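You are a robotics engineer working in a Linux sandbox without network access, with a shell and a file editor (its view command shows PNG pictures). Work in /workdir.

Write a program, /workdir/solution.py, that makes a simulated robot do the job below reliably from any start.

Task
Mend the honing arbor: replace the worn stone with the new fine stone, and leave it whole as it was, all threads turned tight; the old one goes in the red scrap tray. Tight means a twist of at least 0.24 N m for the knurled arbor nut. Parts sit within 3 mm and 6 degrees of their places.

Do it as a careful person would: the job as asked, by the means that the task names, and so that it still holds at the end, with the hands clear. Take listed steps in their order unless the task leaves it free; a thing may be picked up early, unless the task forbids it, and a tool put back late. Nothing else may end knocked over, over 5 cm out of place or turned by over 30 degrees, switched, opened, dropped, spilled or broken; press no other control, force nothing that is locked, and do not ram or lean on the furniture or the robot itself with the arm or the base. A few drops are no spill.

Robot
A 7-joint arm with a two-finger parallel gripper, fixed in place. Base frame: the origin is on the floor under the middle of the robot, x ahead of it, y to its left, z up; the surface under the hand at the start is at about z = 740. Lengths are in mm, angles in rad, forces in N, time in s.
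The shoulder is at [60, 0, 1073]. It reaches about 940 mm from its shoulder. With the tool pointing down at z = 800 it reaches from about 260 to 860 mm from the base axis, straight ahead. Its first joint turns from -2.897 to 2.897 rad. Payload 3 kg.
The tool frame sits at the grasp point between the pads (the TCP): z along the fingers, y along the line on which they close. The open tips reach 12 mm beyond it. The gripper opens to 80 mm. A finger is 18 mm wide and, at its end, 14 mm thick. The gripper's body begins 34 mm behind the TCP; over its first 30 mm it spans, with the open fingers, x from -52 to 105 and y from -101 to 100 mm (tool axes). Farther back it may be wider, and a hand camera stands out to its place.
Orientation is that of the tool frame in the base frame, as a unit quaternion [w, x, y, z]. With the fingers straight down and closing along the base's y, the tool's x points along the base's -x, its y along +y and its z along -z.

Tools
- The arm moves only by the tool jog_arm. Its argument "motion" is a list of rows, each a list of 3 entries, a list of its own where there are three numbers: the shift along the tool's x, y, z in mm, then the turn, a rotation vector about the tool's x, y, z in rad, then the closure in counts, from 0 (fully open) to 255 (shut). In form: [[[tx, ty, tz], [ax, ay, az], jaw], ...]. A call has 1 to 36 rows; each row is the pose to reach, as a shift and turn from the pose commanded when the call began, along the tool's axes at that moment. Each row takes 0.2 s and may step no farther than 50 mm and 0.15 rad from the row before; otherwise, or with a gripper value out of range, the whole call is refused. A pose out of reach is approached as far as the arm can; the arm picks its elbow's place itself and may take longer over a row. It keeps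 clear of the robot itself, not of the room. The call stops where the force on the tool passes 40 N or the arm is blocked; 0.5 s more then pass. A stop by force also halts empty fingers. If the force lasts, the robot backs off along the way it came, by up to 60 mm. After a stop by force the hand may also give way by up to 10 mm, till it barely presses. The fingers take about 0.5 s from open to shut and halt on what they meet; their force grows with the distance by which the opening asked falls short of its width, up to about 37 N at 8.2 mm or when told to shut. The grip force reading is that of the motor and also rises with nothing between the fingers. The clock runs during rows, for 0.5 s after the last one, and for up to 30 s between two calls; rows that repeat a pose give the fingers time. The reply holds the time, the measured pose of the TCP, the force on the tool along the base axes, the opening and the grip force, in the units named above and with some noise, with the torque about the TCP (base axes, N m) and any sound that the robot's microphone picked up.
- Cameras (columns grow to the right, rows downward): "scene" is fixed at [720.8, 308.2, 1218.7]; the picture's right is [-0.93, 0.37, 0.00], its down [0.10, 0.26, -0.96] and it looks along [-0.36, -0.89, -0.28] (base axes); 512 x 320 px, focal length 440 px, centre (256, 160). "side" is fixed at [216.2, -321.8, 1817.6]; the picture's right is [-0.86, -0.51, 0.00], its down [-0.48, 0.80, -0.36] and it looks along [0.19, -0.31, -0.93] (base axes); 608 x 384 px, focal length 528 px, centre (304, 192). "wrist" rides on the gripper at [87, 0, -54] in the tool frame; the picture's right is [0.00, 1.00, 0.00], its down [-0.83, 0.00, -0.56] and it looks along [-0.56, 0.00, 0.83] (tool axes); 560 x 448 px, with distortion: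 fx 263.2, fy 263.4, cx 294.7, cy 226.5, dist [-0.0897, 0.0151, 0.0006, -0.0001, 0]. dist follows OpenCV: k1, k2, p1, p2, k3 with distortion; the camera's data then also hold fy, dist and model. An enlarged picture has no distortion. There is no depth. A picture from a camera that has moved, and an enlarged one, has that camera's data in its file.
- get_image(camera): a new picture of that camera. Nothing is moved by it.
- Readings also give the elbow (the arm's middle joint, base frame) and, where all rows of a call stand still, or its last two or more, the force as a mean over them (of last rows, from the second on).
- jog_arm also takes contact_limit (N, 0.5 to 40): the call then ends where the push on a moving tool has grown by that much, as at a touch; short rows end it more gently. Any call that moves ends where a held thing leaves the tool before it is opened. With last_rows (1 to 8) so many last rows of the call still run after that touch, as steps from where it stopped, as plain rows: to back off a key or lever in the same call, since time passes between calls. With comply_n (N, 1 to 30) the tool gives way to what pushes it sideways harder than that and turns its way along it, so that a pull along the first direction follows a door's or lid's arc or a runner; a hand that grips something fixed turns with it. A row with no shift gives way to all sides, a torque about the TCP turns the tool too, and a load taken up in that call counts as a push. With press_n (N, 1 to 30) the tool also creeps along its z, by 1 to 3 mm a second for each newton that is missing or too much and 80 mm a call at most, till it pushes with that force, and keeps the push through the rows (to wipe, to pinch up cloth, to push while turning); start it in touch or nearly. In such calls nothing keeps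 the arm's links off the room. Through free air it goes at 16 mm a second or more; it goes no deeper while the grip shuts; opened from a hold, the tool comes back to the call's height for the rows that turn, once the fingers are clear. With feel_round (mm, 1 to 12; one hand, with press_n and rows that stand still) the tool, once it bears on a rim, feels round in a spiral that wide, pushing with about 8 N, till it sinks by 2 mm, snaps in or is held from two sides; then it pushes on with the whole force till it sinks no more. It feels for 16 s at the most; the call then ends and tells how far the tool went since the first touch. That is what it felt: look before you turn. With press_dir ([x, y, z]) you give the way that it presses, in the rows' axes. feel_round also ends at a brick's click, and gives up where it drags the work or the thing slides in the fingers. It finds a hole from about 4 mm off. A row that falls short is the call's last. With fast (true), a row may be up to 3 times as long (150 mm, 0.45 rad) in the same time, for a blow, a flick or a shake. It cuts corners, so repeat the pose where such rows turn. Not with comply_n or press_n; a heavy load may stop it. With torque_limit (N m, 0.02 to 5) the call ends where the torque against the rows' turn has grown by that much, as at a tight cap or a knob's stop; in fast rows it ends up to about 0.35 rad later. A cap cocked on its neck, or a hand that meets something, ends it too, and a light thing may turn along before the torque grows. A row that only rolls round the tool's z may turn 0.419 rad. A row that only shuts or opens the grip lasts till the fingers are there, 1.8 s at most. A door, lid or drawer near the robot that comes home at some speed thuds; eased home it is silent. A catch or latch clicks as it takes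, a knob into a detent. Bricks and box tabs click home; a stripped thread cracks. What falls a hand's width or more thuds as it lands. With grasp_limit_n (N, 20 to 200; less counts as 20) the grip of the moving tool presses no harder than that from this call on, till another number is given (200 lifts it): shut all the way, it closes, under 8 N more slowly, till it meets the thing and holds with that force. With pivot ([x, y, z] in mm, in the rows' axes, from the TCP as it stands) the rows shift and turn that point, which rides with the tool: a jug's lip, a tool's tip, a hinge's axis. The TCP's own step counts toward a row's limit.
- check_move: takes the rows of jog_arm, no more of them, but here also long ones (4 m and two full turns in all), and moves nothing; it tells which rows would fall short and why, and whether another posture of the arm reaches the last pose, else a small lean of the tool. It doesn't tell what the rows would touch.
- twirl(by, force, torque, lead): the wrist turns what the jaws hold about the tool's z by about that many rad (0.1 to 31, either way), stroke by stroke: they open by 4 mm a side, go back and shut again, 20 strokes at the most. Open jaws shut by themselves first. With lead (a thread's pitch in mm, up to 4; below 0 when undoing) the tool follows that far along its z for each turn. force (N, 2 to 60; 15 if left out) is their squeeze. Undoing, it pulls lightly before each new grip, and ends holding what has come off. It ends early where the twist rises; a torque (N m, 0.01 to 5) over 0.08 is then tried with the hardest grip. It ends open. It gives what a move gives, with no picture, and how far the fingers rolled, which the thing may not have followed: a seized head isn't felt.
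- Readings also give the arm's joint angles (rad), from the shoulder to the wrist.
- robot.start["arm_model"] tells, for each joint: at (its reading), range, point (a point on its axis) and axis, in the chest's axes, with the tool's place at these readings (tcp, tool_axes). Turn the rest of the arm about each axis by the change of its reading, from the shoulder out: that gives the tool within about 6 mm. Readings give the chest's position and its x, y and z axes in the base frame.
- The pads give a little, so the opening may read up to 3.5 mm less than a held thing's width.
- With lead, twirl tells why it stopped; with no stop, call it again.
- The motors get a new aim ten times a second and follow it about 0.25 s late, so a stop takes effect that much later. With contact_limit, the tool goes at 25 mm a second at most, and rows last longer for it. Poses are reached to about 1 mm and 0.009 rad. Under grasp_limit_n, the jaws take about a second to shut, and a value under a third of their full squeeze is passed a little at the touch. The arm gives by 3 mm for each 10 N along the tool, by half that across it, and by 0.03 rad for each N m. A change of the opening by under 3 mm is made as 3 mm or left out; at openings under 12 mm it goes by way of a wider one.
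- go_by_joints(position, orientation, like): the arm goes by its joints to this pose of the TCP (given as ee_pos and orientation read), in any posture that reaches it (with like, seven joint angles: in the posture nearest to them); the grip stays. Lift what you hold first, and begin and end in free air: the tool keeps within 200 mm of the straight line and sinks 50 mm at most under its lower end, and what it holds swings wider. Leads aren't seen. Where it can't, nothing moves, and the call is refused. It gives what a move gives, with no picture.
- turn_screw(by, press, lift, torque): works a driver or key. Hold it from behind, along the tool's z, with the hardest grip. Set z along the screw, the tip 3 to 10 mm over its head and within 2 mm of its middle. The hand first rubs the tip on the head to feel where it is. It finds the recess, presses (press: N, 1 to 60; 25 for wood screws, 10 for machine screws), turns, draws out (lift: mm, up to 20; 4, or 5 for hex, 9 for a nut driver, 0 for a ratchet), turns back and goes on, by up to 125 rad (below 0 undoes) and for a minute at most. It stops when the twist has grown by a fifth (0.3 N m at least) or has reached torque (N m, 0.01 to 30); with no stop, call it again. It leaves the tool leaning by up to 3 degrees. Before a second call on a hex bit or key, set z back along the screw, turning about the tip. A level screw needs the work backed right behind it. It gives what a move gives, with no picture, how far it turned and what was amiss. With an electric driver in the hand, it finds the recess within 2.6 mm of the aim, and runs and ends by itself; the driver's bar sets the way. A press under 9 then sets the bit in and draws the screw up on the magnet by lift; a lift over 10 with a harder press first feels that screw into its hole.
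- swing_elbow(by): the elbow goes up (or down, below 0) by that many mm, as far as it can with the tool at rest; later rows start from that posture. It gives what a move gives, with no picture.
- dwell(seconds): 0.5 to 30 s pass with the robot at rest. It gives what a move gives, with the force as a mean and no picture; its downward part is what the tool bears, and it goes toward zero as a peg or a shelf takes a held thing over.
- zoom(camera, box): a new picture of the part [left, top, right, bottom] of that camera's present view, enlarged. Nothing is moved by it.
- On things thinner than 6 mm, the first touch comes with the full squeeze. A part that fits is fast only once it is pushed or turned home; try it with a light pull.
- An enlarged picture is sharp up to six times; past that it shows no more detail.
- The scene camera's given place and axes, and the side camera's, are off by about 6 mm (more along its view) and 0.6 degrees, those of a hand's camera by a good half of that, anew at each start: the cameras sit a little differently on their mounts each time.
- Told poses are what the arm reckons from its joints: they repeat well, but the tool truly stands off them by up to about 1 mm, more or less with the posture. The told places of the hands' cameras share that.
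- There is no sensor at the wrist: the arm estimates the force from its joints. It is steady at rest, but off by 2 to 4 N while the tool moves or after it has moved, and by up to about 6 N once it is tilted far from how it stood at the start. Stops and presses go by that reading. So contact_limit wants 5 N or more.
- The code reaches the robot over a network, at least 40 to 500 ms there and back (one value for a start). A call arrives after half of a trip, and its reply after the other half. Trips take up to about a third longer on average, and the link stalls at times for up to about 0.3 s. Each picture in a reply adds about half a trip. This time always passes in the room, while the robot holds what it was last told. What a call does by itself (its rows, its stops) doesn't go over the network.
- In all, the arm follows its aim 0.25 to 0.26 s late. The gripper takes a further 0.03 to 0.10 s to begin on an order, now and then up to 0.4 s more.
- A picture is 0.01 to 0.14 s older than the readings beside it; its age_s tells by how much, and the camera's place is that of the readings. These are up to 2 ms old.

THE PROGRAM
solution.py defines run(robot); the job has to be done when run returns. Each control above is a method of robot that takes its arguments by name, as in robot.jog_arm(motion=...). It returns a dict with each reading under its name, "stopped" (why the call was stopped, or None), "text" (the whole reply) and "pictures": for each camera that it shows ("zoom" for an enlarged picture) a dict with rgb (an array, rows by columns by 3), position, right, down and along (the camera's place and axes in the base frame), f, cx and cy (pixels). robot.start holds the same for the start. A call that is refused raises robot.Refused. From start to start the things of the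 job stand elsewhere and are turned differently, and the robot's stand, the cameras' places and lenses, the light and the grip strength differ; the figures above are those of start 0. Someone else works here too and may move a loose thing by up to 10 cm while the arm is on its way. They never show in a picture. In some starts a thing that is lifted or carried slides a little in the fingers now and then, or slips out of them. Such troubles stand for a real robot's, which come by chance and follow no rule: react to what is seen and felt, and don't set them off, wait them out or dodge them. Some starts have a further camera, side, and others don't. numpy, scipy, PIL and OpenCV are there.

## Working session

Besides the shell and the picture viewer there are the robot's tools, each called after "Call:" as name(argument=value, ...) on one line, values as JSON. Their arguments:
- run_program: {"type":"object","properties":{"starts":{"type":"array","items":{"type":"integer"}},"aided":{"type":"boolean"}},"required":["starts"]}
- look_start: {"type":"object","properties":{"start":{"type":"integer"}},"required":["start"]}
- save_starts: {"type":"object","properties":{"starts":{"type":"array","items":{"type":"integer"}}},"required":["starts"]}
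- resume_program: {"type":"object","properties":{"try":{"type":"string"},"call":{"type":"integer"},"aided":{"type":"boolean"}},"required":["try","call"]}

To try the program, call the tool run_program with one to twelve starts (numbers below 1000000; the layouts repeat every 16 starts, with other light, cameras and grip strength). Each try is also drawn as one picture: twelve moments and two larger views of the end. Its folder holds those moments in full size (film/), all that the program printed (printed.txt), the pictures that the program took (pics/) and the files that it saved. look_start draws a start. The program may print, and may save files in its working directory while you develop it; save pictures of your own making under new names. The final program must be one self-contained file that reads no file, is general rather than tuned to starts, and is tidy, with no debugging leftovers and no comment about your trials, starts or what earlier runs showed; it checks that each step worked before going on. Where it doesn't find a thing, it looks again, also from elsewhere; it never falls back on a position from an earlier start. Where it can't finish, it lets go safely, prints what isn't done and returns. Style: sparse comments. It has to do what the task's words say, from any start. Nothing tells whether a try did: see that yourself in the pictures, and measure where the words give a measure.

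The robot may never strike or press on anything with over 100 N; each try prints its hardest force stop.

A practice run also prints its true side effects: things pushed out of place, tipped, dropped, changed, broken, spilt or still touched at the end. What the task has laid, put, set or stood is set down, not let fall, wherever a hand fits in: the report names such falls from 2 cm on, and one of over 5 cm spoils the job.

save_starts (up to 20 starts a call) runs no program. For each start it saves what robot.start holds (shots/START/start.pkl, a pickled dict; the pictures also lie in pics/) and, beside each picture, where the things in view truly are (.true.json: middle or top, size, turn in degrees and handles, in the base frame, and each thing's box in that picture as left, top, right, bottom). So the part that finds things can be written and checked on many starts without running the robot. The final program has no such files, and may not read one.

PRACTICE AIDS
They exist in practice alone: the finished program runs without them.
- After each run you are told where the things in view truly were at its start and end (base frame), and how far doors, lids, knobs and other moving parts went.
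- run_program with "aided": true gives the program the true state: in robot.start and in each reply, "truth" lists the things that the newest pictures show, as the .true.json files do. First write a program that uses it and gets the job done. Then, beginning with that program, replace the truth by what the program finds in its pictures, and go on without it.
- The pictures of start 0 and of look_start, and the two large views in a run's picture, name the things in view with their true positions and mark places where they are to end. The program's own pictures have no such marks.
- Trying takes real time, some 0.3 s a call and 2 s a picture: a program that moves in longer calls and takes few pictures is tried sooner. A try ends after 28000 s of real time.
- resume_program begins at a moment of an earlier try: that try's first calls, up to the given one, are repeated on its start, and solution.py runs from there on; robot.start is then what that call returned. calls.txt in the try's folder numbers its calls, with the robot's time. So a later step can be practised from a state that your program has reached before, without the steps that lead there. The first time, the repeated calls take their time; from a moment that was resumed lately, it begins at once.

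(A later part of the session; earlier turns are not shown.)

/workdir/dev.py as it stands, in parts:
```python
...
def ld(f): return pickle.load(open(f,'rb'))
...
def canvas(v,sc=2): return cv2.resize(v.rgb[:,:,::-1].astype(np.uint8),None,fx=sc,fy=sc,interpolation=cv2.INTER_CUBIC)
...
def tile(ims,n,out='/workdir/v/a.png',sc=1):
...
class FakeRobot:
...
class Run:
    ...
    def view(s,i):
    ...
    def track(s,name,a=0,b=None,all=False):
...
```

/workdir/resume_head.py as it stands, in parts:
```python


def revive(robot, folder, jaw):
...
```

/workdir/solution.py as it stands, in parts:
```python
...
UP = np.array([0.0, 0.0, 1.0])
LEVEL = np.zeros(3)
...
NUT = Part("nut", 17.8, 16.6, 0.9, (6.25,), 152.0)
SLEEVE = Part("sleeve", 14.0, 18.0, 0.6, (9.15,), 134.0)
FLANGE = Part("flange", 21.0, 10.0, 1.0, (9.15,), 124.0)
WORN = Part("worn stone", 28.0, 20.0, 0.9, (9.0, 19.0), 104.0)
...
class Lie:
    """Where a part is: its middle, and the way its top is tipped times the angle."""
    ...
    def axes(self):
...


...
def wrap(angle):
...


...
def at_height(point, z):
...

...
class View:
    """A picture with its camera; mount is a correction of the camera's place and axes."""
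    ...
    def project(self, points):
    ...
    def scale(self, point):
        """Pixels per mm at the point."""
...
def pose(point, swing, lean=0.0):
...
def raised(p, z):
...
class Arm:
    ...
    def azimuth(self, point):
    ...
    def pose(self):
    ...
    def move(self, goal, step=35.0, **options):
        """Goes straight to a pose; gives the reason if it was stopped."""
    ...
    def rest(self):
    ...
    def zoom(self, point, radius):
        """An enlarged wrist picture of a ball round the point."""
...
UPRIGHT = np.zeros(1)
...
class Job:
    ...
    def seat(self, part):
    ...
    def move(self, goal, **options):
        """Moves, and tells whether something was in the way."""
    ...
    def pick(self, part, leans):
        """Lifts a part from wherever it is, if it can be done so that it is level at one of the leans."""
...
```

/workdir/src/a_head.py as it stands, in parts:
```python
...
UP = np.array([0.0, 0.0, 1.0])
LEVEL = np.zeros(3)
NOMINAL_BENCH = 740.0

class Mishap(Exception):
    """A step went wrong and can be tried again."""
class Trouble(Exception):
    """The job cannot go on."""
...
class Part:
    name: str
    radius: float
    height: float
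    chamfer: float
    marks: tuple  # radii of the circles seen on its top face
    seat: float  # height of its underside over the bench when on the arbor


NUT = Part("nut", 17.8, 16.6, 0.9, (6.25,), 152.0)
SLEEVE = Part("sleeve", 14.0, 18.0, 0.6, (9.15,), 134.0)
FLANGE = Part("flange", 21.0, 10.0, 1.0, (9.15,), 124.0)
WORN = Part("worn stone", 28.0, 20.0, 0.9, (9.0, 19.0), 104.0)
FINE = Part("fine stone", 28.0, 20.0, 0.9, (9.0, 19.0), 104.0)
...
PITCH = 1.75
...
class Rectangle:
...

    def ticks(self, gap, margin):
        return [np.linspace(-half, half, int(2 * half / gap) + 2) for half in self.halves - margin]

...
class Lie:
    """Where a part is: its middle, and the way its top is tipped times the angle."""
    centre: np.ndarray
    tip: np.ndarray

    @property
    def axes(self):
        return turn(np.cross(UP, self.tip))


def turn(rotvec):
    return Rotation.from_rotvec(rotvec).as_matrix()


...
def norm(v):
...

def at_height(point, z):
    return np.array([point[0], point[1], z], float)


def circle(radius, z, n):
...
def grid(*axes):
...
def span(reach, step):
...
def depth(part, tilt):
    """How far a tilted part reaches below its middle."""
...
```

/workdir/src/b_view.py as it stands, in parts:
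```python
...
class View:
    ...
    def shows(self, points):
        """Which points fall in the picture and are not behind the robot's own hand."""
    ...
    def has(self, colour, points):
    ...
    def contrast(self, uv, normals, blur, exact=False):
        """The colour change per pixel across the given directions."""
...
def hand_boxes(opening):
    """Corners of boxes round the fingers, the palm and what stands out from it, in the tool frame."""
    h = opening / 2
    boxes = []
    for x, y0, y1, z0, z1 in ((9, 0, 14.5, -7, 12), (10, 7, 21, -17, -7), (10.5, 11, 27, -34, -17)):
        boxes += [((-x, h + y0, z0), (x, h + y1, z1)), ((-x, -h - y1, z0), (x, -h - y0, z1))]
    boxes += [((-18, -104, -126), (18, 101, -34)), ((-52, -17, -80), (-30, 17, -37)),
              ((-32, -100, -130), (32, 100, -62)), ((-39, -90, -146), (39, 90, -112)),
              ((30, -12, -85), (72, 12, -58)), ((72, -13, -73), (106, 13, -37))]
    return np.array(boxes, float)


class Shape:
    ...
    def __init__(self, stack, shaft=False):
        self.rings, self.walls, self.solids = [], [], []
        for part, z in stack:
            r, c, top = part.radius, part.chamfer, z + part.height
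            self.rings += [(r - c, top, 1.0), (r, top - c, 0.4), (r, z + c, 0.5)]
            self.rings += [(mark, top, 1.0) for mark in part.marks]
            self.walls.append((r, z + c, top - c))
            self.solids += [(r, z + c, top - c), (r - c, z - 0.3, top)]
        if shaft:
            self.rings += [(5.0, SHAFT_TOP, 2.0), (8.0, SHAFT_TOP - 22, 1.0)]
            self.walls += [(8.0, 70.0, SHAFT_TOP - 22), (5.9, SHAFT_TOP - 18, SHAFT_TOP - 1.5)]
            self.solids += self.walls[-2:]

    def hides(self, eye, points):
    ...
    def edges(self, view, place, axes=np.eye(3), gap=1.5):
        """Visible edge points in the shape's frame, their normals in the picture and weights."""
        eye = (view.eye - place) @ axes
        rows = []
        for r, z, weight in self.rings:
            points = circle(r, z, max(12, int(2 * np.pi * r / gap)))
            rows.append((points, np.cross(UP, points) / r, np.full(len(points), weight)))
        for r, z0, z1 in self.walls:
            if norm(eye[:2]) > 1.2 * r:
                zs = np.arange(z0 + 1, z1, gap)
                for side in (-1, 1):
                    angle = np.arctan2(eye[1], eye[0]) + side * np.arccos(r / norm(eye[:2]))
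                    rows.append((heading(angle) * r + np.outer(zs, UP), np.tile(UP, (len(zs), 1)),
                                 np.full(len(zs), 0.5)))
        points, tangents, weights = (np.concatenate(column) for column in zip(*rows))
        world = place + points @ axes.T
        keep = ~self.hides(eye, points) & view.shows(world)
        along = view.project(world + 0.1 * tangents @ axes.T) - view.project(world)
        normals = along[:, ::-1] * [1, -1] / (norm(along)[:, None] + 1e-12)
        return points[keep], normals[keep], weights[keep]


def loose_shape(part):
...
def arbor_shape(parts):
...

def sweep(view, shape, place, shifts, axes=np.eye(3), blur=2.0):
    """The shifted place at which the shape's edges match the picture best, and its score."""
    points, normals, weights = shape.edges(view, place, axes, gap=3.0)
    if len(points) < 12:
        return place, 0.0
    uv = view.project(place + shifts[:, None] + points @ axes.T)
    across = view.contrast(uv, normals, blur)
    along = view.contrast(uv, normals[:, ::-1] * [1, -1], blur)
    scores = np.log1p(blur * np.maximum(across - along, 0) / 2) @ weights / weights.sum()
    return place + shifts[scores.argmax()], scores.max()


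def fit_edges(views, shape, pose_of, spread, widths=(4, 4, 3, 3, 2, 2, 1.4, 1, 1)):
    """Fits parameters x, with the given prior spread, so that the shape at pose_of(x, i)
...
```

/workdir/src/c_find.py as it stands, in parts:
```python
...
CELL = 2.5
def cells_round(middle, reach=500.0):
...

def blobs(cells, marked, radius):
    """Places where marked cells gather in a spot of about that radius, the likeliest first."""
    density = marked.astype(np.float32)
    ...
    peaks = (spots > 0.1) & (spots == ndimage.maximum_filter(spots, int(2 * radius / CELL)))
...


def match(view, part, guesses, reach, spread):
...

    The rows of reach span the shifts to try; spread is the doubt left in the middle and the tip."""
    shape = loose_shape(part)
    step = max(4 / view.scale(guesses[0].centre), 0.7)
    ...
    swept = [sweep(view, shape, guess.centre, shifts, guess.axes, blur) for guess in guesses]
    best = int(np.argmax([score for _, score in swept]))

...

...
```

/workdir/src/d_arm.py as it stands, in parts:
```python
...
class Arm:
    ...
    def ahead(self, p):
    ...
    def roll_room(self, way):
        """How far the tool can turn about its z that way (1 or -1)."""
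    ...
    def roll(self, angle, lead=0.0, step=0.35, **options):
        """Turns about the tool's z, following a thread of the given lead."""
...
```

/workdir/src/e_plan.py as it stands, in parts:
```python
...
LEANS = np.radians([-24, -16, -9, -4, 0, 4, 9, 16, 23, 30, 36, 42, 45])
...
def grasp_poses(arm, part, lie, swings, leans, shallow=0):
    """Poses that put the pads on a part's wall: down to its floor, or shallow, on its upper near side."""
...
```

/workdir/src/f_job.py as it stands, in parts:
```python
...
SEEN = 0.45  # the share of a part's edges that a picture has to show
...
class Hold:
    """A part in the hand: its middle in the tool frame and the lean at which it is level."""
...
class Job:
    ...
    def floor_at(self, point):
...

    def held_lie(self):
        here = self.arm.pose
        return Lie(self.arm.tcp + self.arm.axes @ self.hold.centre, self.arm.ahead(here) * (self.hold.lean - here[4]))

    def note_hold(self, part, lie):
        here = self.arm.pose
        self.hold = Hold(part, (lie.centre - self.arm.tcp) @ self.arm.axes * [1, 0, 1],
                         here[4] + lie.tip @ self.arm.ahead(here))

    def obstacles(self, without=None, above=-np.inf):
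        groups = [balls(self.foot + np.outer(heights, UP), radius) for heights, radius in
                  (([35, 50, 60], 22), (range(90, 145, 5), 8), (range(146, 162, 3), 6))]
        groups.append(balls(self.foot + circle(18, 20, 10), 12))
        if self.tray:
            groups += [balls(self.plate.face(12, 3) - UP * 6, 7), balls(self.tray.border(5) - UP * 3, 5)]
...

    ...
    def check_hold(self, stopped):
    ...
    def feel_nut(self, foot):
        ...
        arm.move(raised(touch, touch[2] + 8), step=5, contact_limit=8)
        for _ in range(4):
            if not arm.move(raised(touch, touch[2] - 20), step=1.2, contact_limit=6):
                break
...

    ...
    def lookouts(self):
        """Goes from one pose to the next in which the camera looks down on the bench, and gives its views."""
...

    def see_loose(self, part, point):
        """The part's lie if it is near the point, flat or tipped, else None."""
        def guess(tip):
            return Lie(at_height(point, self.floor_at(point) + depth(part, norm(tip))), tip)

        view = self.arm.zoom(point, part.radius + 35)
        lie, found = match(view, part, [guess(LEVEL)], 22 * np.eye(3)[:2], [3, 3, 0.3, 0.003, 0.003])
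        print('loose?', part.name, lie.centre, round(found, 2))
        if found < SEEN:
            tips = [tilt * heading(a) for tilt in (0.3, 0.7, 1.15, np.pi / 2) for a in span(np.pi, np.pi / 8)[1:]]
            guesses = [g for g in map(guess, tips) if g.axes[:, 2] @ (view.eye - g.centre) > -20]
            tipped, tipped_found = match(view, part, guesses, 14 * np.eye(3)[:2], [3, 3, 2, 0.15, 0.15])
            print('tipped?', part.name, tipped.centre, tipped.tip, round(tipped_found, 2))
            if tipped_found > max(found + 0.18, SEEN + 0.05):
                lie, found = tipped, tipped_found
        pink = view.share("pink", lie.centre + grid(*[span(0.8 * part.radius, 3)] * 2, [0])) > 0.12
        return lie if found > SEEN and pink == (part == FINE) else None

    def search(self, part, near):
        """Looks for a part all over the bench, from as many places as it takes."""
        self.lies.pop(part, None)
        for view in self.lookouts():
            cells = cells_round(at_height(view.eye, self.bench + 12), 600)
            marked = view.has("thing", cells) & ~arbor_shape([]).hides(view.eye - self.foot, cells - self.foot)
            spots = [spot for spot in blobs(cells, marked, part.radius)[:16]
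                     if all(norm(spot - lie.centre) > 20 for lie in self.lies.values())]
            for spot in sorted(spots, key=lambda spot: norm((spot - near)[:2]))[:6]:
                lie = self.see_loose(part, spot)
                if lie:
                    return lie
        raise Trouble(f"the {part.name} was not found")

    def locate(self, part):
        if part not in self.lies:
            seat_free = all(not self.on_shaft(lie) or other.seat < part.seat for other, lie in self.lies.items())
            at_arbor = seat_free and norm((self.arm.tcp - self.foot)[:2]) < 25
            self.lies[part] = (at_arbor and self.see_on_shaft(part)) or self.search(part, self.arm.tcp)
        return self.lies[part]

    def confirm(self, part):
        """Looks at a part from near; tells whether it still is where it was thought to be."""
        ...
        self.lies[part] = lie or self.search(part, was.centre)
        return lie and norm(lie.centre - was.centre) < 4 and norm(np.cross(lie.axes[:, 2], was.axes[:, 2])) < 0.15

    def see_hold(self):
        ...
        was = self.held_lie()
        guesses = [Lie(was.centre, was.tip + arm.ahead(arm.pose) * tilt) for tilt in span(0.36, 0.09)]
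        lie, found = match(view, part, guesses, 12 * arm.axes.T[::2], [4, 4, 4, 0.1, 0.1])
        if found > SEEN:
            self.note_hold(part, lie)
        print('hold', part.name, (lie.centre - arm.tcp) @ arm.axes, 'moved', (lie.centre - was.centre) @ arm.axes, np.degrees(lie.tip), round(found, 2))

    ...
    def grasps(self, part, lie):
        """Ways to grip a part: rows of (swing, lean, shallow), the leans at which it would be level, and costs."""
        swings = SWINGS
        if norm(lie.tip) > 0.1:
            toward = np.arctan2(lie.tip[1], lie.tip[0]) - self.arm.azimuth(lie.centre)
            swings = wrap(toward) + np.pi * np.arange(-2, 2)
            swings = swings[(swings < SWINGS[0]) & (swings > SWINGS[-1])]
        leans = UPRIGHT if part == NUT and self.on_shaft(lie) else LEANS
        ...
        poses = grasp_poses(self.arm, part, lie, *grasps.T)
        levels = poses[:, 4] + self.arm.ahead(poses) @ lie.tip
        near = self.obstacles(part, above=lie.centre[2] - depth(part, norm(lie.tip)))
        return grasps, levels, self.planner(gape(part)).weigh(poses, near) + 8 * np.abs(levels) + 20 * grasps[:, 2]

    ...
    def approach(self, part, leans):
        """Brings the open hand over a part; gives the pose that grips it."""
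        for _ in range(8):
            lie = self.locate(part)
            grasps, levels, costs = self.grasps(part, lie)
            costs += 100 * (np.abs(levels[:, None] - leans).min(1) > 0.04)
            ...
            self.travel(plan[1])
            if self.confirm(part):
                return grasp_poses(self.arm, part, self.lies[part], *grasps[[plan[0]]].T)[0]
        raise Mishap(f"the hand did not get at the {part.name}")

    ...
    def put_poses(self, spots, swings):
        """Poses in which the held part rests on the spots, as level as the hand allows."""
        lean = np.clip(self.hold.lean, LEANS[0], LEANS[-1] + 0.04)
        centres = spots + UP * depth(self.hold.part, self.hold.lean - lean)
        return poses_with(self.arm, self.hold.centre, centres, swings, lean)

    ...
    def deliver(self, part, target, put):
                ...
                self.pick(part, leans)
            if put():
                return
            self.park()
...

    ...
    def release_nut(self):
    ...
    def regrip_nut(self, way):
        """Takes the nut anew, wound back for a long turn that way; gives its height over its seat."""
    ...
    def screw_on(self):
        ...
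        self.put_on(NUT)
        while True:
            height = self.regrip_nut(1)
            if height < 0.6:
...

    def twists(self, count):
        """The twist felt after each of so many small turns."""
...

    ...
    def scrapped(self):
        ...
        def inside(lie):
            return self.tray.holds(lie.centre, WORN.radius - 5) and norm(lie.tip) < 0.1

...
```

```bash
cd /workdir && grep -B12 "^\[193" runs/018_start14/notes.txt | head -14 | cut -c1-150; python3 - <<'E'
from dev import *
r=Run(18,14); r.track('worn stone',150,200)
ids=[i for i in range(183,198) if r.L[i][2].get('pictures')]
print([(i,r.L[i][0]) for i in ids])
tile([cv2.resize(canvas(r.view(i),1),(560,448)) for i in ids],3,sc=0.8)
E
```

```text
[164|248] carry None
[164|248] carry (array([611.71, 149.04, 741.5 ]), array([-45.  ,  45.95]), array([-22., -22., -17.]), 1)
[167|254] hold worn stone [-5.67 -0.03  9.85] moved [-2.83 -0.03  3.01] [ 1.7 -1.6  0. ] 0.7
[171|261] set down worn stone [-0.36  0.39 -2.09]
[175|265] loose? worn stone [611.36 149.55 750.76] 0.55
[175|265] grasp worn stone [-15.   0.   0.] [-23. -21. -19.] 1 550
[178|270] loose? worn stone [612.18 149.69 750.81] 0.76
[181|275] gripped worn stone 55.6 [-0.28  0.21  0.35]
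[184|278] hold worn stone [-0.03  0.03  3.71] moved [-0.33  0.03  0.02] [-0.15 -0.41  0.  ] 0.68
[184|278] carry (array([545.46, 622.79, 745.5 ]), array([-45.  ,  -0.38]), array([-4., -3., -2.]), 3)
[186|283] STOP stopped in row 10: the held thing left the tool; the commanded pose is now the measured one
[186|283] SOUND ['heard: thud']
[193|290] loose? worn stone [554.9  380.72 751.52] 0.2
[193|290] tipped? worn stone [590.7  393.51 767.91] [1.14 1.1  0.  ] 0.32
150 jog_arm 227.1 [685.6 249.3 804.1] 62.3 ([636.0, 424.0, 854.0], 0) 
162 jog_arm 247.2 [635.  421.6 954.1] 55.3 ([637.0, 424.0, 947.0], 0) 
165 jog_arm 252.4 [609.  150.9 807.3] 54.9 ([612.0, 149.0, 797.0], 1) 
168 jog_arm 254.9 [608.1 150.5 813.5] 54.9 ([612.0, 149.0, 803.0], 1) 
169 jog_arm 257.5 [609.5 150.3 767.1] 54.9 ([613.0, 149.0, 757.0], 1) 
170 jog_arm 259.7 [608.4 151.1 760.7] 54.9 ([612.0, 149.0, 751.0], 1) stopped in row 6: the force on the tool changed by as much a
182 jog_arm 276.5 [611.1 149.5 804.6] 55.6 ([611.0, 150.0, 800.0], 0) 
185 jog_arm 280.3 [611.  149.7 953.5] 55.6 ([611.0, 150.0, 949.0], 0) 
186 jog_arm 282.6 [567.7 457.5 953.2] 0.0 ([553.0, 380.0, 762.0], 12) stopped in row 10: the held thing left the tool; the command
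187 jog_arm 283.6 [567.5 457.8 953.1] 0.0 ([548.0, 374.0, 750.0], 0) 
[(184, 'zoom'), (191, 'get_image'), (193, 'zoom'), (195, 'zoom'), (197, 'zoom')]
```

View /workdir/v/a.png

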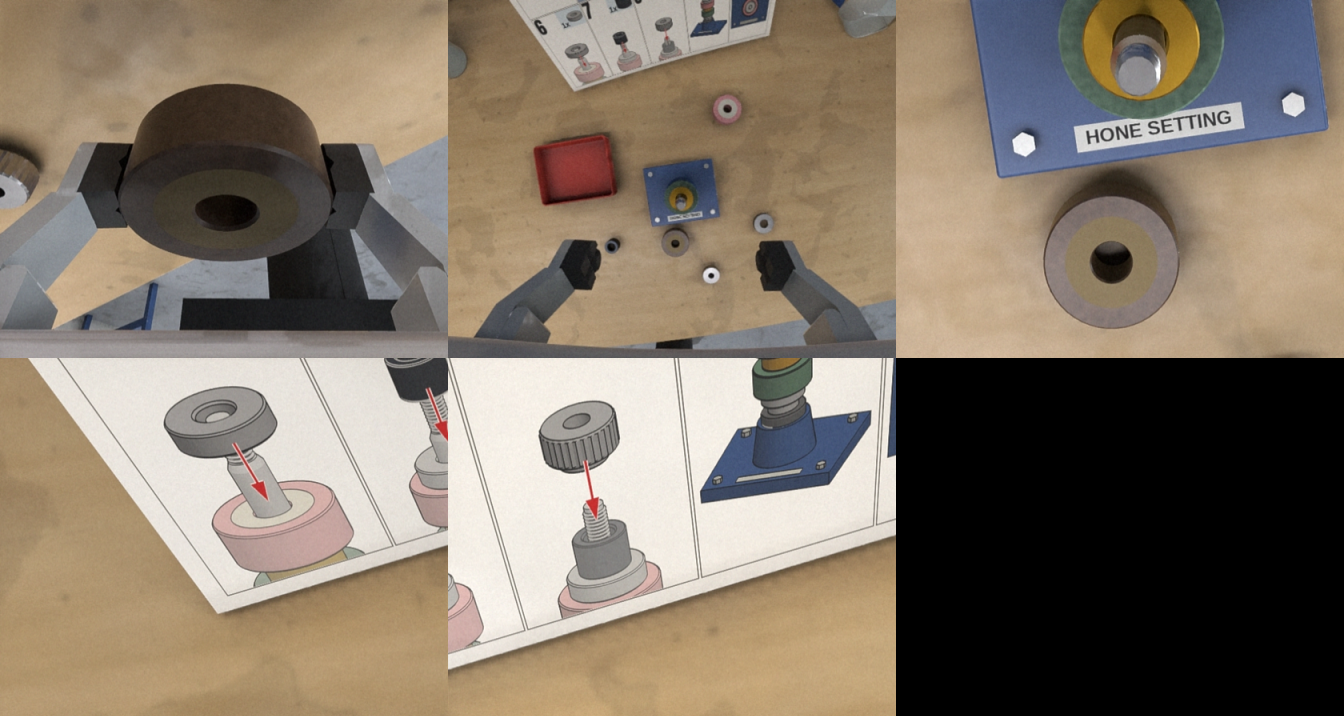

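```bash
cd /workdir && cat > x.py <<'E'

def run(robot):
    import builtins, pickle
    job = revive(robot, '014_start9', 100); arm = job.arm
    globals()['print'] = lambda *a: None
    job.lies = {p: job.seat(p) for p in (WORN, FLANGE)}
    job.lies[NUT] = Lie(np.array([535.92, 272.49, 747.95]), LEVEL); job.lies[SLEEVE] = Lie(np.array([462.25, 472.15, 747.95]), LEVEL)
    job.pick(NUT, UPRIGHT)
    sc = View(job.robot.start['pictures']['scene']); builtins.print(sc.eye, sc.axes[:, 2])
    P = sc.eye + sc.axes[:, 2] * 520; P[2] = 1000
    out = []
    def snap(p, r):
        u = sc.project(p); h = r * sc.scale(p)
        box = [int(max(0, u[0] - 1.6 * h)), int(max(0, u[1] - h)), int(min(511, u[0] + 1.6 * h)), int(min(319, u[1] + h))]
        out.append((robot.zoom(camera='scene', box=box)['pictures']['zoom'], arm.tcp, arm.axes, arm.opening))
    arm.move(raised(arm.pose, 1000))
    a0 = wrap(np.arctan2(*(P - sc.eye)[1::-1]) - arm.azimuth(P)); a0 = a0 % (np.pi / 2) - np.pi / 2
    for k in range(4):
        arm.move(pose(P, max(a0 - k * np.pi / 2, -5.0))); arm.rest(); snap(arm.tcp + UP * 90, 110)
    for k in (1, 2, 0):
        arm.move(pose(at_height(P, sc.eye[2] - 60), a0 - k * np.pi / 2, 0.8)); arm.rest(); snap(arm.tcp, 35)
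    pickle.dump(out, open('d.pkl', 'wb'))
E
cat src/*.py resume_head.py x.py > solution.py
```

```text
(no output)
```

Call:
resume_program(try="014_start9", call=130, aided=true)

```text
start 9: the program ran to its end; ended at 299 s after 31 calls; force stops 0; side effects: hone nut is still touched; picture: runs/019_start9/film.png
truly, at the start (base frame, mm): wheel flange middle [636.0, 424.0, 805.0], turned -45.0 degrees; coarse stone middle [636.0, 424.0, 820.0], turned -45.0 degrees; brass spacer ring middle [636.0, 424.0, 837.0], turned -45.0 degrees; fine stone middle [726.0, 475.0, 750.0], turned 40.0 degrees; wheel flange middle [636.0, 424.0, 869.0], turned -45.0 degrees; clamping sleeve middle [636.0, 424.0, 883.0], turned -45.0 degrees; knurled arbor nut middle [636.0, 424.0, 900.0], turned -45.0 degrees; worn stone middle [636.0, 424.0, 854.0], turned -45.0 degrees; red scrap tray inside top [544.0, 622.0, 744.0], turned -45.0 degrees
truly, at the end (base frame, mm): wheel flange middle [636.0, 424.0, 805.0], turned -45.0 degrees; coarse stone middle [636.0, 424.0, 820.0], turned -45.0 degrees; brass spacer ring middle [636.0, 424.0, 837.0], turned -45.0 degrees; fine stone middle [726.0, 475.0, 750.0], turned 40.0 degrees; wheel flange middle [636.0, 424.0, 869.0], turned -45.0 degrees; clamping sleeve middle [462.0, 474.0, 749.0], turned -62.0 degrees; knurled arbor nut middle [291.0, 730.0, 1007.0], turned -78.0 degrees; worn stone middle [636.0, 424.0, 854.0], turned -45.0 degrees; red scrap tray inside top [544.0, 622.0, 744.0], turned -45.0 degrees; scrap tray middle [544.0, 622.0, 755.0], turned -45.0 degrees; wash bottle middle [549.0, 1014.0, 845.0], turned -15.0 degrees
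[ -96.7 1062.1 1105.2] [ 0.75 -0.64 -0.18]
```

```bash
cd /workdir && python3 - <<'E'
from dev import *
D=ld('runs/019_start9/d.pkl'); ims=[]
for k,(p,tcp,ax,op) in enumerate(D):
    v=View(p); im=canvas(v,1)
    if k<4:
        for lo,hi in hand_boxes(op)[6:10]:
            C=grid(*zip(lo,hi)); U=v.project(tcp+C@ax.T).astype(int)
            for i in range(8):
                for j in range(i):
                    if (C[i]!=C[j]).sum()==1: cv2.line(im,tuple(U[i]),tuple(U[j]),(0,200,0),1)
        for n,d in (('x',0),('y',1)): cv2.putText(im,'+'+n,tuple(v.project(tcp+ax[:,d]*110).astype(int)),0,0.8,(0,0,255),2)
    ims.append(cv2.resize(im,(512,320)))
tile(ims,3)
E
```

```text
(no output)
```

View /workdir/v/a.png

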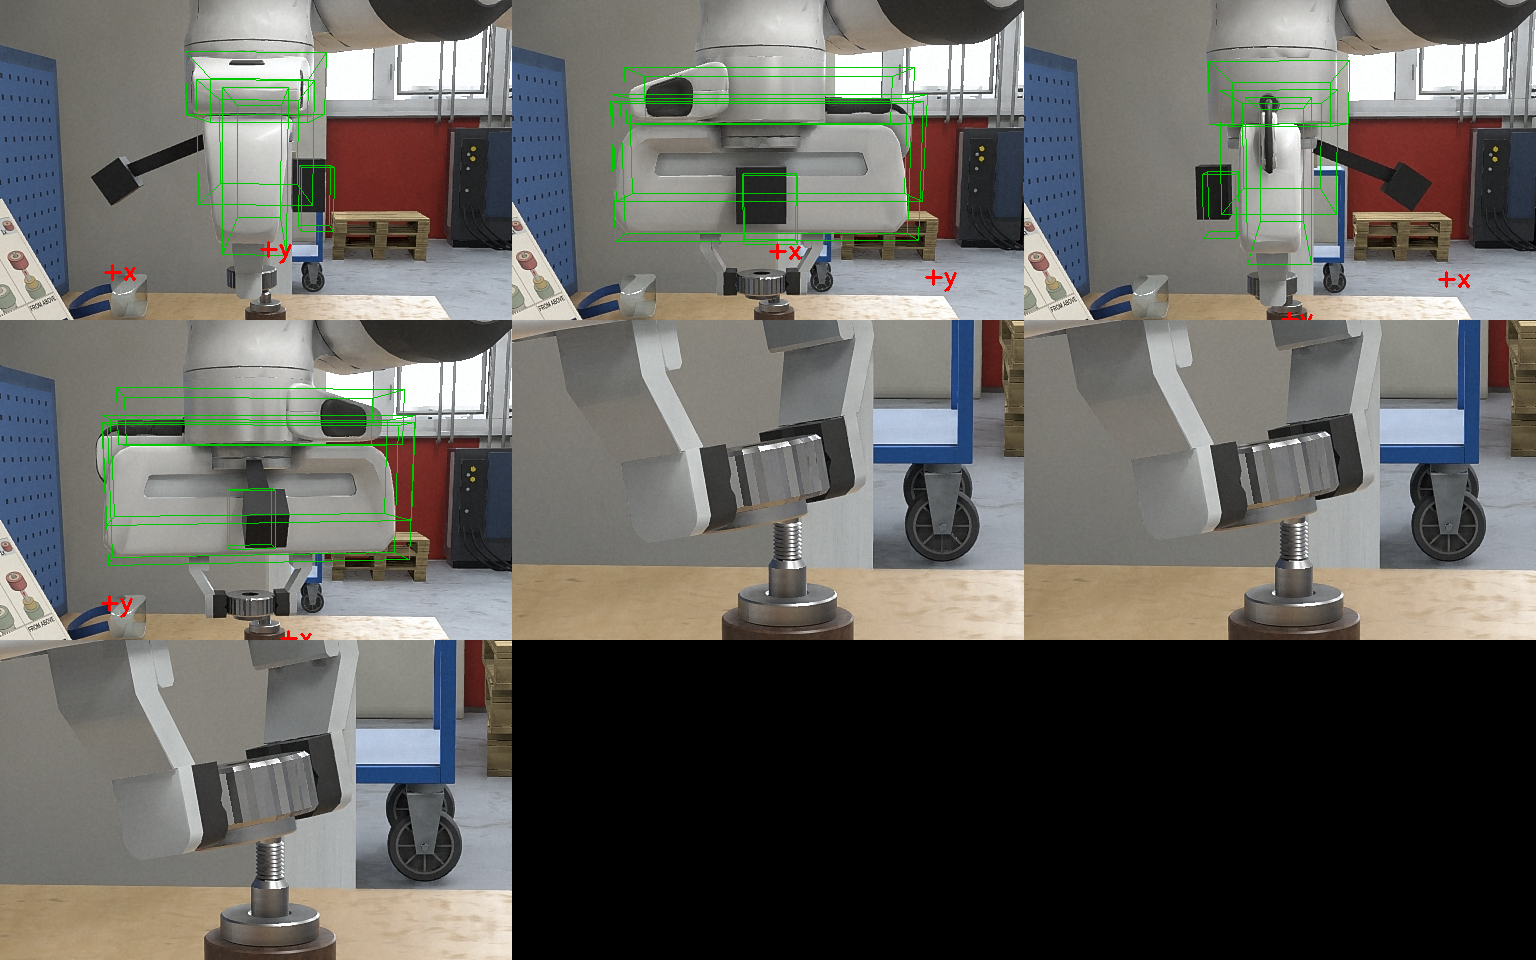

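```bash
cd /workdir && sed -i 's/((-39, -90, -146), (39, 90, -112))/((-38, -86, -146), (38, 0, -112))/' src/b_view.py && time python3 t12.py
```

```text
 215                 |                 |                
 190 hhX             |       XXhhhhhh  |                
 165 ...hXXXXX       | XXXXXXhhh...... |                
 140 s..shXXXhhhhhh  | hhXXXhss....... | XhXXX          
 115 ...shhhhss....s | hhshhhs........ | hhsXXXhhhsshh  
  90 ...sXhh........ | hs.Xhss........ | hh.hXhhhs....sh
  65 .#######....... | .#######....... | h#######.......
  40 .#######....... | .#######....... | .#######.......
  15 .#######....... | .#######....... | .#######.......
 -10 .#######....... | .#######....... | .#######.......
 -35 .#######....... | .#######....... | .#######.......
 -60 .#######....... | .#######....... | .#######.......
 -85 .#######....... | .#######....... | .#######.......
0 .
2 h
9 h
13 .
14 h
15 s
real	3m4.306s
user	5m30.339s
sys	0m0.775s
```

```bash
cd /workdir && cat > slips.py <<'E'
from dev import *
names={27:'clamping sleeve',35:'knurled arbor nut',41:'wheel flange',55:'stone'}
for f in sorted(glob.glob('runs/0*/log.pkl')):
    if int(f[5:8])<int(sys.argv[1]): continue
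    L=ld(f); g=None
    for i,(n,kw,o) in enumerate(L):
        if 'grip_width' not in o: continue
        if o['grip_force']>15 and o['grip_width']>20:
            if g is None: g=(i,o['time'],o['ee_pos'],o['grip_width'])
            last=(i,o)
        else:
            if g and o['grip_width']<g[3]-6:
                print(f.split('/')[1],'grip',g,'last',last[0],last[1]['time'],last[1]['ee_pos'],'lost',i,o['time'],o['ee_pos'],(o.get('stopped') or '')[:18],len(kw.get('motion',[])))
            g=None
E
python3 slips.py 0; grep -h "hold " runs/0*/notes.txt | awk -F'moved' '{split($2,a,/[][ ]+/); if (a[2]*a[2]+a[4]*a[4]>3) print}' | cut -c1-130
```

```text
009_start4 grip (164, 237.7, [633.1, 492.8, 860.0], 55.3) last 166 241.8 [633.5, 493.2, 951.1] lost 168 245.5 [756.7, 220.6, 806.4] stopped in row 10: 10
018_start13 grip (246, 403.6, [725.2, -274.4, 753.5], 41.2) last 246 403.6 [725.2, -274.4, 753.5] lost 247 405.3 [724.8, -274.2, 793.6] stopped in row 6:  7
018_start14 grip (181, 274.6, [611.9, 149.9, 754.5], 55.6) last 185 280.3 [611.0, 149.7, 953.5] lost 186 282.6 [567.7, 457.5, 953.2] stopped in row 10: 14
018_start2 grip (142, 233.5, [495.5, 566.0, 876.9], 41.1) last 142 233.5 [495.5, 566.0, 876.9] lost 143 235.8 [495.8, 566.2, 940.4] stopped in row 9:  10
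[102|164] hold nut [-5.1  -0.21  8.28] moved [-5.   -0.21  3.01] [ 1.45 -3.01  0.  ] 0.48
[105|168] hold nut [-2.28  0.1   6.61] moved [ 2.81  0.31 -1.67] [-0.35  1.37  0.  ] 0.55
[165|260] hold worn stone [-3.94 -0.12  8.27] moved [-1.96 -0.12  1.53] [0.04 0.96 0.  ] 0.68
[94|152] hold nut [-2.05 -0.12  6.4 ] moved [-1.81 -0.12  1.19] [0.96 0.82 0.  ] 0.58
[98|157] hold nut [-5.34 -0.26  8.3 ] moved [-3.29 -0.14  1.91] [1.   1.27 0.  ] 0.47
[99|148] hold nut [-7.25  0.01  8.88] moved [-7.08  0.01  4.03] [1.32 2.78 0.  ] 0.39
[103|153] hold nut [-5.16 -0.15  7.84] moved [ 2.1  -0.16 -1.04] [-0.92 -0.9   0.  ] 0.46
[102|158] hold nut [-7.47 -0.03  9.36] moved [-7.39 -0.03  4.09] [-0.88  4.44  0.  ] 0.38
[106|164] hold nut [-0.67  0.04  5.62] moved [ 6.8   0.07 -3.75] [-0.45 -2.98  0.  ] 0.67
[169|260] hold worn stone [-4.08  0.01  8.26] moved [-1.91  0.01  1.16] [0.52 1.29 0.  ] 0.7
[103|184] hold nut [-6.88  0.01  7.76] moved [-6.1   0.01  3.24] [1.07 2.38 0.  ] 0.37
[106|188] hold nut [-0.91  0.07  4.85] moved [ 5.97  0.06 -2.91] [-1.01 -2.51  0.  ] 0.78
[99|164] hold nut [-6.48  0.18  8.36] moved [-6.28  0.18  3.37] [-0.12  2.85  0.  ] 0.41
[102|168] hold nut [-0.35 -0.04  5.36] moved [ 6.13 -0.22 -3.  ] [ 0.48 -2.41  0.  ] 0.74
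[119|195] hold sleeve [-3.31  0.36  6.91] moved [-2.95  0.36  2.32] [-0.73 -2.9   0.  ] 0.47
[123|200] hold sleeve [-0.28 -0.02  4.27] moved [ 3.03 -0.38 -2.65] [0.33 2.77 0.  ] 0.83
[166|269] hold worn stone [-3.1  -0.08  8.4 ] moved [-1.58 -0.08  0.82] [-0.05  0.8   0.  ] 0.72
[308|494] hold nut [-2.46 -0.01  6.96] moved [-3.05  0.05  1.45] [0.84 1.27 0.  ] 0.52
[164|306] hold worn stone [-2.77 -0.01  7.98] moved [-1.68 -0.01  1.08] [0.83 1.27 0.  ] 0.72
[123|192] hold sleeve [-3.44  0.02  7.15] moved [-2.83  0.02  3.5 ] [-1.58  2.93  0.  ] 0.5
[126|196] hold sleeve [-0.35 -0.02  4.23] moved [ 3.09 -0.02 -2.92] [ 0.68 -3.16  0.  ] 0.85
[124|194] hold sleeve [-0.26 -0.01  8.52] moved [ 0.07 -0.01  3.66] [0.14 0.02 0.  ] 0.91
[167|254] hold worn stone [-5.67 -0.03  9.85] moved [-2.83 -0.03  3.01] [ 1.7 -1.6  0. ] 0.7
```

```bash
cd /workdir && cat > ed.py <<'E'
class F:
    def __init__(s,p): s.p='/workdir/'+p; s.s=open(s.p).read()
    def __enter__(s): return s
    def __exit__(s,t,*a):
        if t is None: open(s.p,'w').write(s.s)
    def rep(s,old,new,n=1):
        assert n is None or s.s.count(old)==n,(s.s.count(old),old); s.s=s.s.replace(old,new)
    def between(s,a,b,new):
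        i=s.s.index(a); j=s.s.index(b,i) if b else len(s.s); s.s=s.s[:i]+new+s.s[j:]
E
python3 - <<'E'
from ed import F
with F('src/a_head.py') as f:
    f.rep('LEVEL = np.zeros(3)\n','')
    f.rep('''when on the arbor
''','''when on the arbor
    collar: tuple = (0.0, 0.0)  # radius and height of a narrower step on its underside
''')
    f.rep('(6.25,), 152.0)','(6.25,), 152.0, (12.0, 3.0))')
    f.between('    """Where a part is: its middle','def turn(','''    """Where a part is: its middle, and its axis from bottom to top."""
    centre: np.ndarray
    axis: np.ndarray

    @property
    def tilt(self):
        return np.arctan2(norm(self.axis[:2]), self.axis[2])

    @property
    def bearing(self):
        return np.arctan2(self.axis[1], self.axis[0])

    @property
    def flat(self):
        return norm(self.axis[:2]) < 0.1

    @property
    def axes(self):
        return turn(UP * self.bearing) @ turn([0, self.tilt, 0]) @ turn(-UP * self.bearing)


''')
    f.rep('def at_height(','''def tipped(toward, angle):
    return UP * np.cos(angle) + toward * np.sin(angle)


def at_height(''')
with F('src/b_view.py') as f:
    f.between('            r, c, top = part.radius','        if shaft:','''            r, c, top = part.radius, part.chamfer, z + part.height
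            neck, under = part.collar[0], z + part.collar[1]
            self.rings += [(r - c, top, 1.0), (r, top - c, 0.4), (r, under + c, 0.5)]
            self.rings += [(mark, face, 1.0) for mark in part.marks for face in (z, top)]
            self.walls.append((r, under + c, top - c))
            self.solids += [(r, under + c, top - c), (r - c, under, top)]
            if neck:
                self.rings.append((neck, z, 1.0))
                self.solids.append((neck, z, under + c))
''')
    f.rep('''        for r, z, weight in self.rings:
''','''        for r, z, weight in self.rings:
''')
with F('src/c_find.py') as f:
    f.between('def blobs(','    shape = loose_shape(part)','''def peaks(cells, scores, least, radius):
    """The cells where the scores peak, the highest first."""
    found = (scores > least) & (scores == ndimage.maximum_filter(scores, int(2 * radius / CELL)))
    return cells[found][np.argsort(-scores[found])]


def blob_scores(marked, radius):
    """For each cell, how much the marked cells gather in a spot of about that radius round it."""
    narrow, wide = (cv2.GaussianBlur(marked.astype(np.float32), (0, 0), k * radius / CELL) for k in (0.6, 1.3))
    return narrow - wide


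def ring_scores(view, cells, radii):
    """For each cell, how plainly circles of all these radii are seen round it."""
    uv, shown = view.project(cells), view.shows(cells)
    scores = np.zeros((len(radii), *shown.shape))
    for out in circle(1, 0, 24)[:12]:
        along = view.project(cells + np.cross(UP, out)) - uv
        along /= norm(along)[..., None] + 1e-9
        edge = edge_score(view, uv, along[..., ::-1] * [1, -1], 1.0) * shown
        for score, radius in zip(scores, radii):
            score += sum(ndimage.shift(edge, side * radius * out[:2] / CELL, order=1) for side in (-1, 1)) / 24
    return scores.prod(0) ** (1 / len(radii))


def match(view, part, guesses, reach, spread):
    """Finds a part near one of the guessed lies; gives its lie and the share of its edges seen.

    The rows of reach span the shifts to try; spread is the doubt left in the middle and the axis."""
    def refine(start):
        def lie_of(x):
            return Lie(start.centre + x[:3], start.axes @ turn([x[3], x[4], 0]) @ UP)

        x, found = fit_edges([view], shape, lambda x, _: (lie_of(x).centre, lie_of(x).axes), spread)
        return lie_of(x), found[0]

''')
    f.between('    best = int(np.argmax([score for',None,'''    best = np.argsort([-score for _, score in swept])[:3]
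    starts = [guesses[0], *(Lie(swept[i][0], guesses[i].axis) for i in best)]
    return max(map(refine, starts), key=lambda fit: fit[1])


''')
with F('src/b_view.py') as f:
    f.rep('''    across = view.contrast(uv, normals, blur)
    along = view.contrast(uv, normals[:, ::-1] * [1, -1], blur)
    scores = np.log1p(blur * np.maximum(across - along, 0) / 2) @ weights / weights.sum()
''','''    scores = edge_score(view, uv, normals, blur) @ weights / weights.sum()
''')
    f.rep('def sweep(','''def edge_score(view, uv, normals, blur):
    across = view.contrast(uv, normals, blur)
    along = view.contrast(uv, normals[..., ::-1] * [1, -1], blur)
    return np.log1p(blur * np.maximum(across - along, 0) / 2)


def sweep(''')
with F('src/a_head.py') as f:
    f.rep('    def ticks(self','''    def hides(self, eye, points, margin):
        normal, rays = np.cross(*self.sides), points - eye
        share = (self.centre - eye) @ normal / (rays @ normal + 1e-9)
        crossings = (eye + share[..., None] * rays - self.centre) @ self.sides.T
        return (share > 0) & (share < 1) & (np.abs(crossings) < self.halves - margin).all(-1)

    def ticks(self''')
with F('src/f_job.py') as f:
    f.between('    def held_lie(self):','    def obstacles(','''    def held_lie(self):
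        here = self.arm.pose
        return Lie(self.arm.tcp + self.arm.axes @ self.hold.centre,
                   tipped(self.arm.ahead(here), self.hold.lean - here[4]))

    def level_leans(self, lie, poses):
        """The leans at which a part gripped in these poses would be level and right way up."""
        return wrap(poses[..., 4] + np.arctan2(self.arm.ahead(poses) @ lie.axis, lie.axis[2]))

    def note_hold(self, part, lie):
        arm = self.arm
        self.hold = Hold(part, (lie.centre - arm.tcp) @ arm.axes * [1, 0, 1], self.level_leans(lie, arm.pose))

''')
    f.between('    def see_loose(self','    def locate(self','''    def see_loose(self, part, point):
        """The part's lie if it is near the point, flat or tipped, else None."""
        def guess(axis):
            return Lie(at_height(point, self.floor_at(point) + depth(part, np.arccos(axis[2]))), axis)

        view = self.arm.zoom(point, part.radius + 35)
        axes = [UP, -UP] if part == NUT else [UP]
        lie, found = match(view, part, list(map(guess, axes)), 22 * np.eye(3)[:2], [3, 3, 0.3, 0.003, 0.003])
        print('loose?', part.name, lie.centre, round(found, 2), 'FLIPPED' * int(lie.tilt > 2))
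        if found < SEEN:
            axes = [axis[2] * tipped(toward, tilt) for axis in axes
                    for tilt in (0.3, 0.7, 1.15, np.pi / 2) for toward in circle(1, 0, 16)]
            other, more = match(view, part, list(map(guess, axes)), 14 * np.eye(3)[:2], [3, 3, 2, 0.15, 0.15])
            print('tipped?', part.name, other.centre, other.axis, round(more, 2))
            if more > max(found + 0.15, SEEN + 0.05):
                lie, found = other, more
        pink = view.share("pink", lie.centre + grid(*[span(0.8 * part.radius, 3)] * 2, [0])) > 0.12
        return lie if found > SEEN and pink == (part == FINE) else None

    def likely_spots(self, view, part, near):
        """Places where the picture has circles of the part's size, then those where anything lies."""
        cells = cells_round(at_height(view.eye, self.bench + part.height), 550)
        free = ~arbor_shape([]).hides(view.eye - self.foot, cells - self.foot)
        if self.card:
            free &= ~self.card.hides(view.eye, cells, -10)
        for other, lie in self.lies.items():
            free &= norm(cells - lie.centre) > other.radius
        rings = peaks(cells, ring_scores(view, cells, (part.radius - 0.5, part.marks[0])) * free, 0.3, part.radius)
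        blobs = peaks(cells, blob_scores(view.has("thing", cells) & free, part.radius) * free, 0.1, part.radius)
        return [*rings[:3], *sorted(blobs[:16], key=lambda spot: norm((spot - near)[:2]))[:4]]

    def search(self, part, near):
        """Looks for a part all over the bench; one that seems tipped has to be seen from two places."""
        self.lies.pop(part, None)
        doubtful = []
        for view in self.lookouts():
            earlier = list(doubtful)
            for spot in earlier + self.likely_spots(view, part, near):
                lie = self.see_loose(part, spot)
                if lie and (lie.flat or any(norm(lie.centre - centre) < 8 for centre in earlier)):
                    return lie
                if lie and all(norm(lie.centre - centre) > 8 for centre in doubtful):
                    doubtful.append(lie.centre)
        raise Trouble(f"the {part.name} was not found")

''')
    f.rep('norm(np.cross(lie.axes[:, 2], was.axes[:, 2])) < 0.15','norm(lie.axis - was.axis) < 0.15')
    f.rep('''        guesses = [Lie(was.centre, was.tip + arm.ahead(arm.pose) * tilt) for tilt in span(0.36, 0.09)]
''','''        guesses = [Lie(was.centre, turn(arm.axes[:, 1] * tilt) @ was.axis) for tilt in sorted(span(0.36, 0.09), key=abs)]
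''')
    f.rep("np.degrees(lie.tip), round(found, 2))","np.degrees(self.hold.lean - arm.pose[4]).round(1), round(found, 2))")
    f.rep('''        if norm(lie.tip) > 0.1:
            toward = np.arctan2(lie.tip[1], lie.tip[0]) - self.arm.azimuth(lie.centre)
            swings = wrap(toward) + np.pi * np.arange(-2, 2)
''','''        if not lie.flat:
            swings = wrap(lie.bearing - self.arm.azimuth(lie.centre)) + np.pi * np.arange(-2, 2)
''')
    f.rep("levels = poses[:, 4] + self.arm.ahead(poses) @ lie.tip","levels = self.level_leans(lie, poses)")
    f.rep("depth(part, norm(lie.tip))","depth(part, lie.tilt)")
    f.rep("and norm(lie.tip) < 0.1","and lie.flat")
    f.rep(", LEVEL)",", UP)",None)
    f.rep('''        for _ in range(8):
            lie = self.locate(part)
''','''        seen_twice = False
        for _ in range(8):
            lie = self.locate(part)
''')
    f.rep('''            if self.confirm(part):
                return grasp_poses(self.arm, part, self.lies[part], *grasps[[plan[0]]].T)[0]
''','''            if seen_twice or self.confirm(part):
                return grasp_poses(self.arm, part, self.lies[part], *grasps[[plan[0]]].T)[0]
            seen_twice = norm(self.lies[part].centre - lie.centre) < 4
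''')
    f.rep('''            if put():
''','''            if LEANS[0] - 0.02 < self.hold.lean < LEANS[-1] + 0.06 and put():
''')
    f.rep('''        for _ in range(4):
            if self.hold is None:''','''        for _ in range(5):
            if self.hold is None:''')
    f.rep('''        lean = np.clip(self.hold.lean, LEANS[0], LEANS[-1] + 0.04)
''','''        on_edge = self.hold.lean > LEANS[-1] + 1
        lean = np.clip(self.hold.lean, LEANS[0], LEANS[-1] + (0.11 if on_edge else 0.04))
''')
    f.between('''        while True:
            height = self.regrip_nut(1)''','    def twists','''        while heights[-1] > 1.2:
            heights.append(self.regrip_nut(1))
            if heights[-1] < 0.6:
                break
            if heights[-1] > heights[-3] - 1:
                raise Mishap("the nut does not run down its thread")
            stopped = arm.roll(arm.roll_room(1), PITCH, bound=True, torque_limit=0.25)
            print('stroke', round(heights[-1], 2), stopped)
            self.check_hold(stopped)
        self.release_nut()

''')
with F('src/e_plan.py') as f:
    f.rep("depth(part, norm(lie.tip))","depth(part, lie.tilt)")
E
grep -n "tip\b\|LEVEL" src/*.py; cat > t16.py <<'E'
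from dev import *
import re, dataclasses
# fit part geometry on logged pictures of loose parts with known truth
cases=[]
for run,st in [(14,9),(18,0),(18,2),(18,13),(18,14),(9,8),(9,3)]:
    r=Run(run,st)
    for l in open(f'runs/{run:03d}_start{st}/notes.txt'):
        m=re.match(r'\[(\d+)\|\d+\] loose\? (.*?) \[(.*?)\] ([\d.]+)',l)
        if m and float(m[4])>0.55: cases.append((m[2],r.view(int(m[1])),np.array(m[3].split(),float)))
def score(part):
    return np.mean([fit_edges([v],loose_shape(part),lambda x,_:(c+x,np.eye(3)),[3,3,.3],(3,2,1.4,1,1))[1][0] for n,v,c in cases if n==part.name])
for h in (1,2,2.6,3.2,3.8,4.5): print('collar',h,round(score(dataclasses.replace(NUT,collar=(12,h))),3))
for P in (WORN,FINE):
  for m in (18,18.5,19,19.5): print(P.name,'label',m,round(score(dataclasses.replace(P,marks=(9,m))),3))
  for m in (8.5,9.5): print(P.name,'bore',m,round(score(dataclasses.replace(P,marks=(m,19))),3))
  for m in (27.5,28.4): print(P.name,'r',m,round(score(dataclasses.replace(P,radius=m)),3))
E
python3 t16.py | paste -sd';'
```

```text
src/f_job.py:299:        """Draws a ring that the hand can't grip to a freer place, with a fingertip in its bore."""
collar 1 0.794;collar 2 0.796;collar 2.6 0.791;collar 3.2 0.804;collar 3.8 0.834;collar 4.5 0.822;worn stone label 18 0.534;worn stone label 18.5 0.602;worn stone label 19 0.734;worn stone label 19.5 0.576;worn stone bore 8.5 0.746;worn stone bore 9.5 0.664;worn stone r 27.5 0.579;worn stone r 28.4 0.682;fine stone label 18 0.437;fine stone label 18.5 0.515;fine stone label 19 0.657;fine stone label 19.5 0.482;fine stone bore 8.5 0.697;fine stone bore 9.5 0.612;fine stone r 27.5 0.48;fine stone r 28.4 0.584
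```

```bash
cd /workdir && sed -i 's/(12.0, 3.0))/(12.0, 3.9))/; s/(9.0, 19.0)/(8.6, 19.0)/' src/a_head.py && cat >> dev.py <<'E'
def jobof(r):
    first=dict(r.L[0][2]); first['pictures']={c:dict(p,rgb=cv2.imdecode(p['rgb'],1)) for c,p in first['pictures'].items()}
    job=Job(FakeRobot(first)); job.foot=r.foot; job.arm.mount=r.S['mount']; job.arm.wood_tone=r.S['tone']
    for k in ('plate','tray','card'):
        if k in r.S: setattr(job,k,Rectangle(**r.S[k]))
    return job
PARTS={'knurled arbor nut':NUT,'clamping sleeve':SLEEVE,'wheel flange':FLANGE,'worn stone':WORN,'fine stone':FINE}
E
sed -i 's/LEVEL/UP/' t12.py; cat > t17.py <<'E'
from dev import *
import time
for run,st in [(14,9),(18,0),(18,2),(18,13),(18,14),(9,8),(9,3),(9,4)]:
    r=Run(run,st); job=jobof(r)
    ids=[i for i,(n,kw,o) in enumerate(r.L) if n=='get_image' and i>100 and o['hand'][0][2]>1050][:2]
    for i in ids[-1:]:
        v=r.view(i); out=[]
        for t in r.L[i][2]['truth']:
            if t['name'] in PARTS and t['centre'][2]<790:
                p=PARTS[t['name']]; t0=time.time(); S=np.array(job.likely_spots(v,p,job.foot)); d=norm((S-t['centre'])[:,:2])
                cells=cells_round(at_height(t['centre'],job.bench+p.height),60); sc=ring_scores(v,cells,(p.radius-.5,p.marks[0]))[21:28,21:28].max()
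                out.append(f"{p.name[:4]} {np.flatnonzero(d<12)}/{len(S)} {sc:.2f}")
        print(run,st,i,*out,sep=' | ')
print(time.time()-t0)
E
python3 t17.py
```

```text
14 | 9 | 219 | fine [0 4]/7 2.40 | flan [2 6]/7 1.82 | slee [0 6]/7 2.18 | nut [0]/7 2.69 | worn [1]/7 2.16
18 | 0 | 206 | fine [0 4]/7 2.41 | flan [0 5]/7 2.48 | slee [0 6]/7 2.34 | nut [0]/7 2.85 | worn [1]/7 2.17
18 | 2 | 220 | fine [0 4]/7 2.26 | flan [0]/7 2.49 | slee [0 6]/7 2.17 | nut []/7 1.84 | worn [1]/7 2.07
18 | 13 | 203 | fine [0 4]/7 2.45 | flan [2]/7 1.78 | slee [0]/7 1.84 | nut [6]/7 0.94 | worn [1]/7 2.25
18 | 14 | 191 | fine [0]/7 2.34 | flan [1]/7 1.97 | slee [0 6]/7 2.33 | nut [0]/7 2.99 | worn [1]/7 2.15
9 | 8 | 208 | fine [0]/7 2.36 | flan [2]/7 2.13 | slee [0 6]/7 1.99 | nut [0 5]/7 2.82 | worn [1]/7 2.23
9 | 4 | 175 | fine [0 4]/7 2.62 | flan []/7 0.20 | slee []/7 0.00 | nut []/7 0.47 | worn [1]/7 2.41
1.2812278270721436
```

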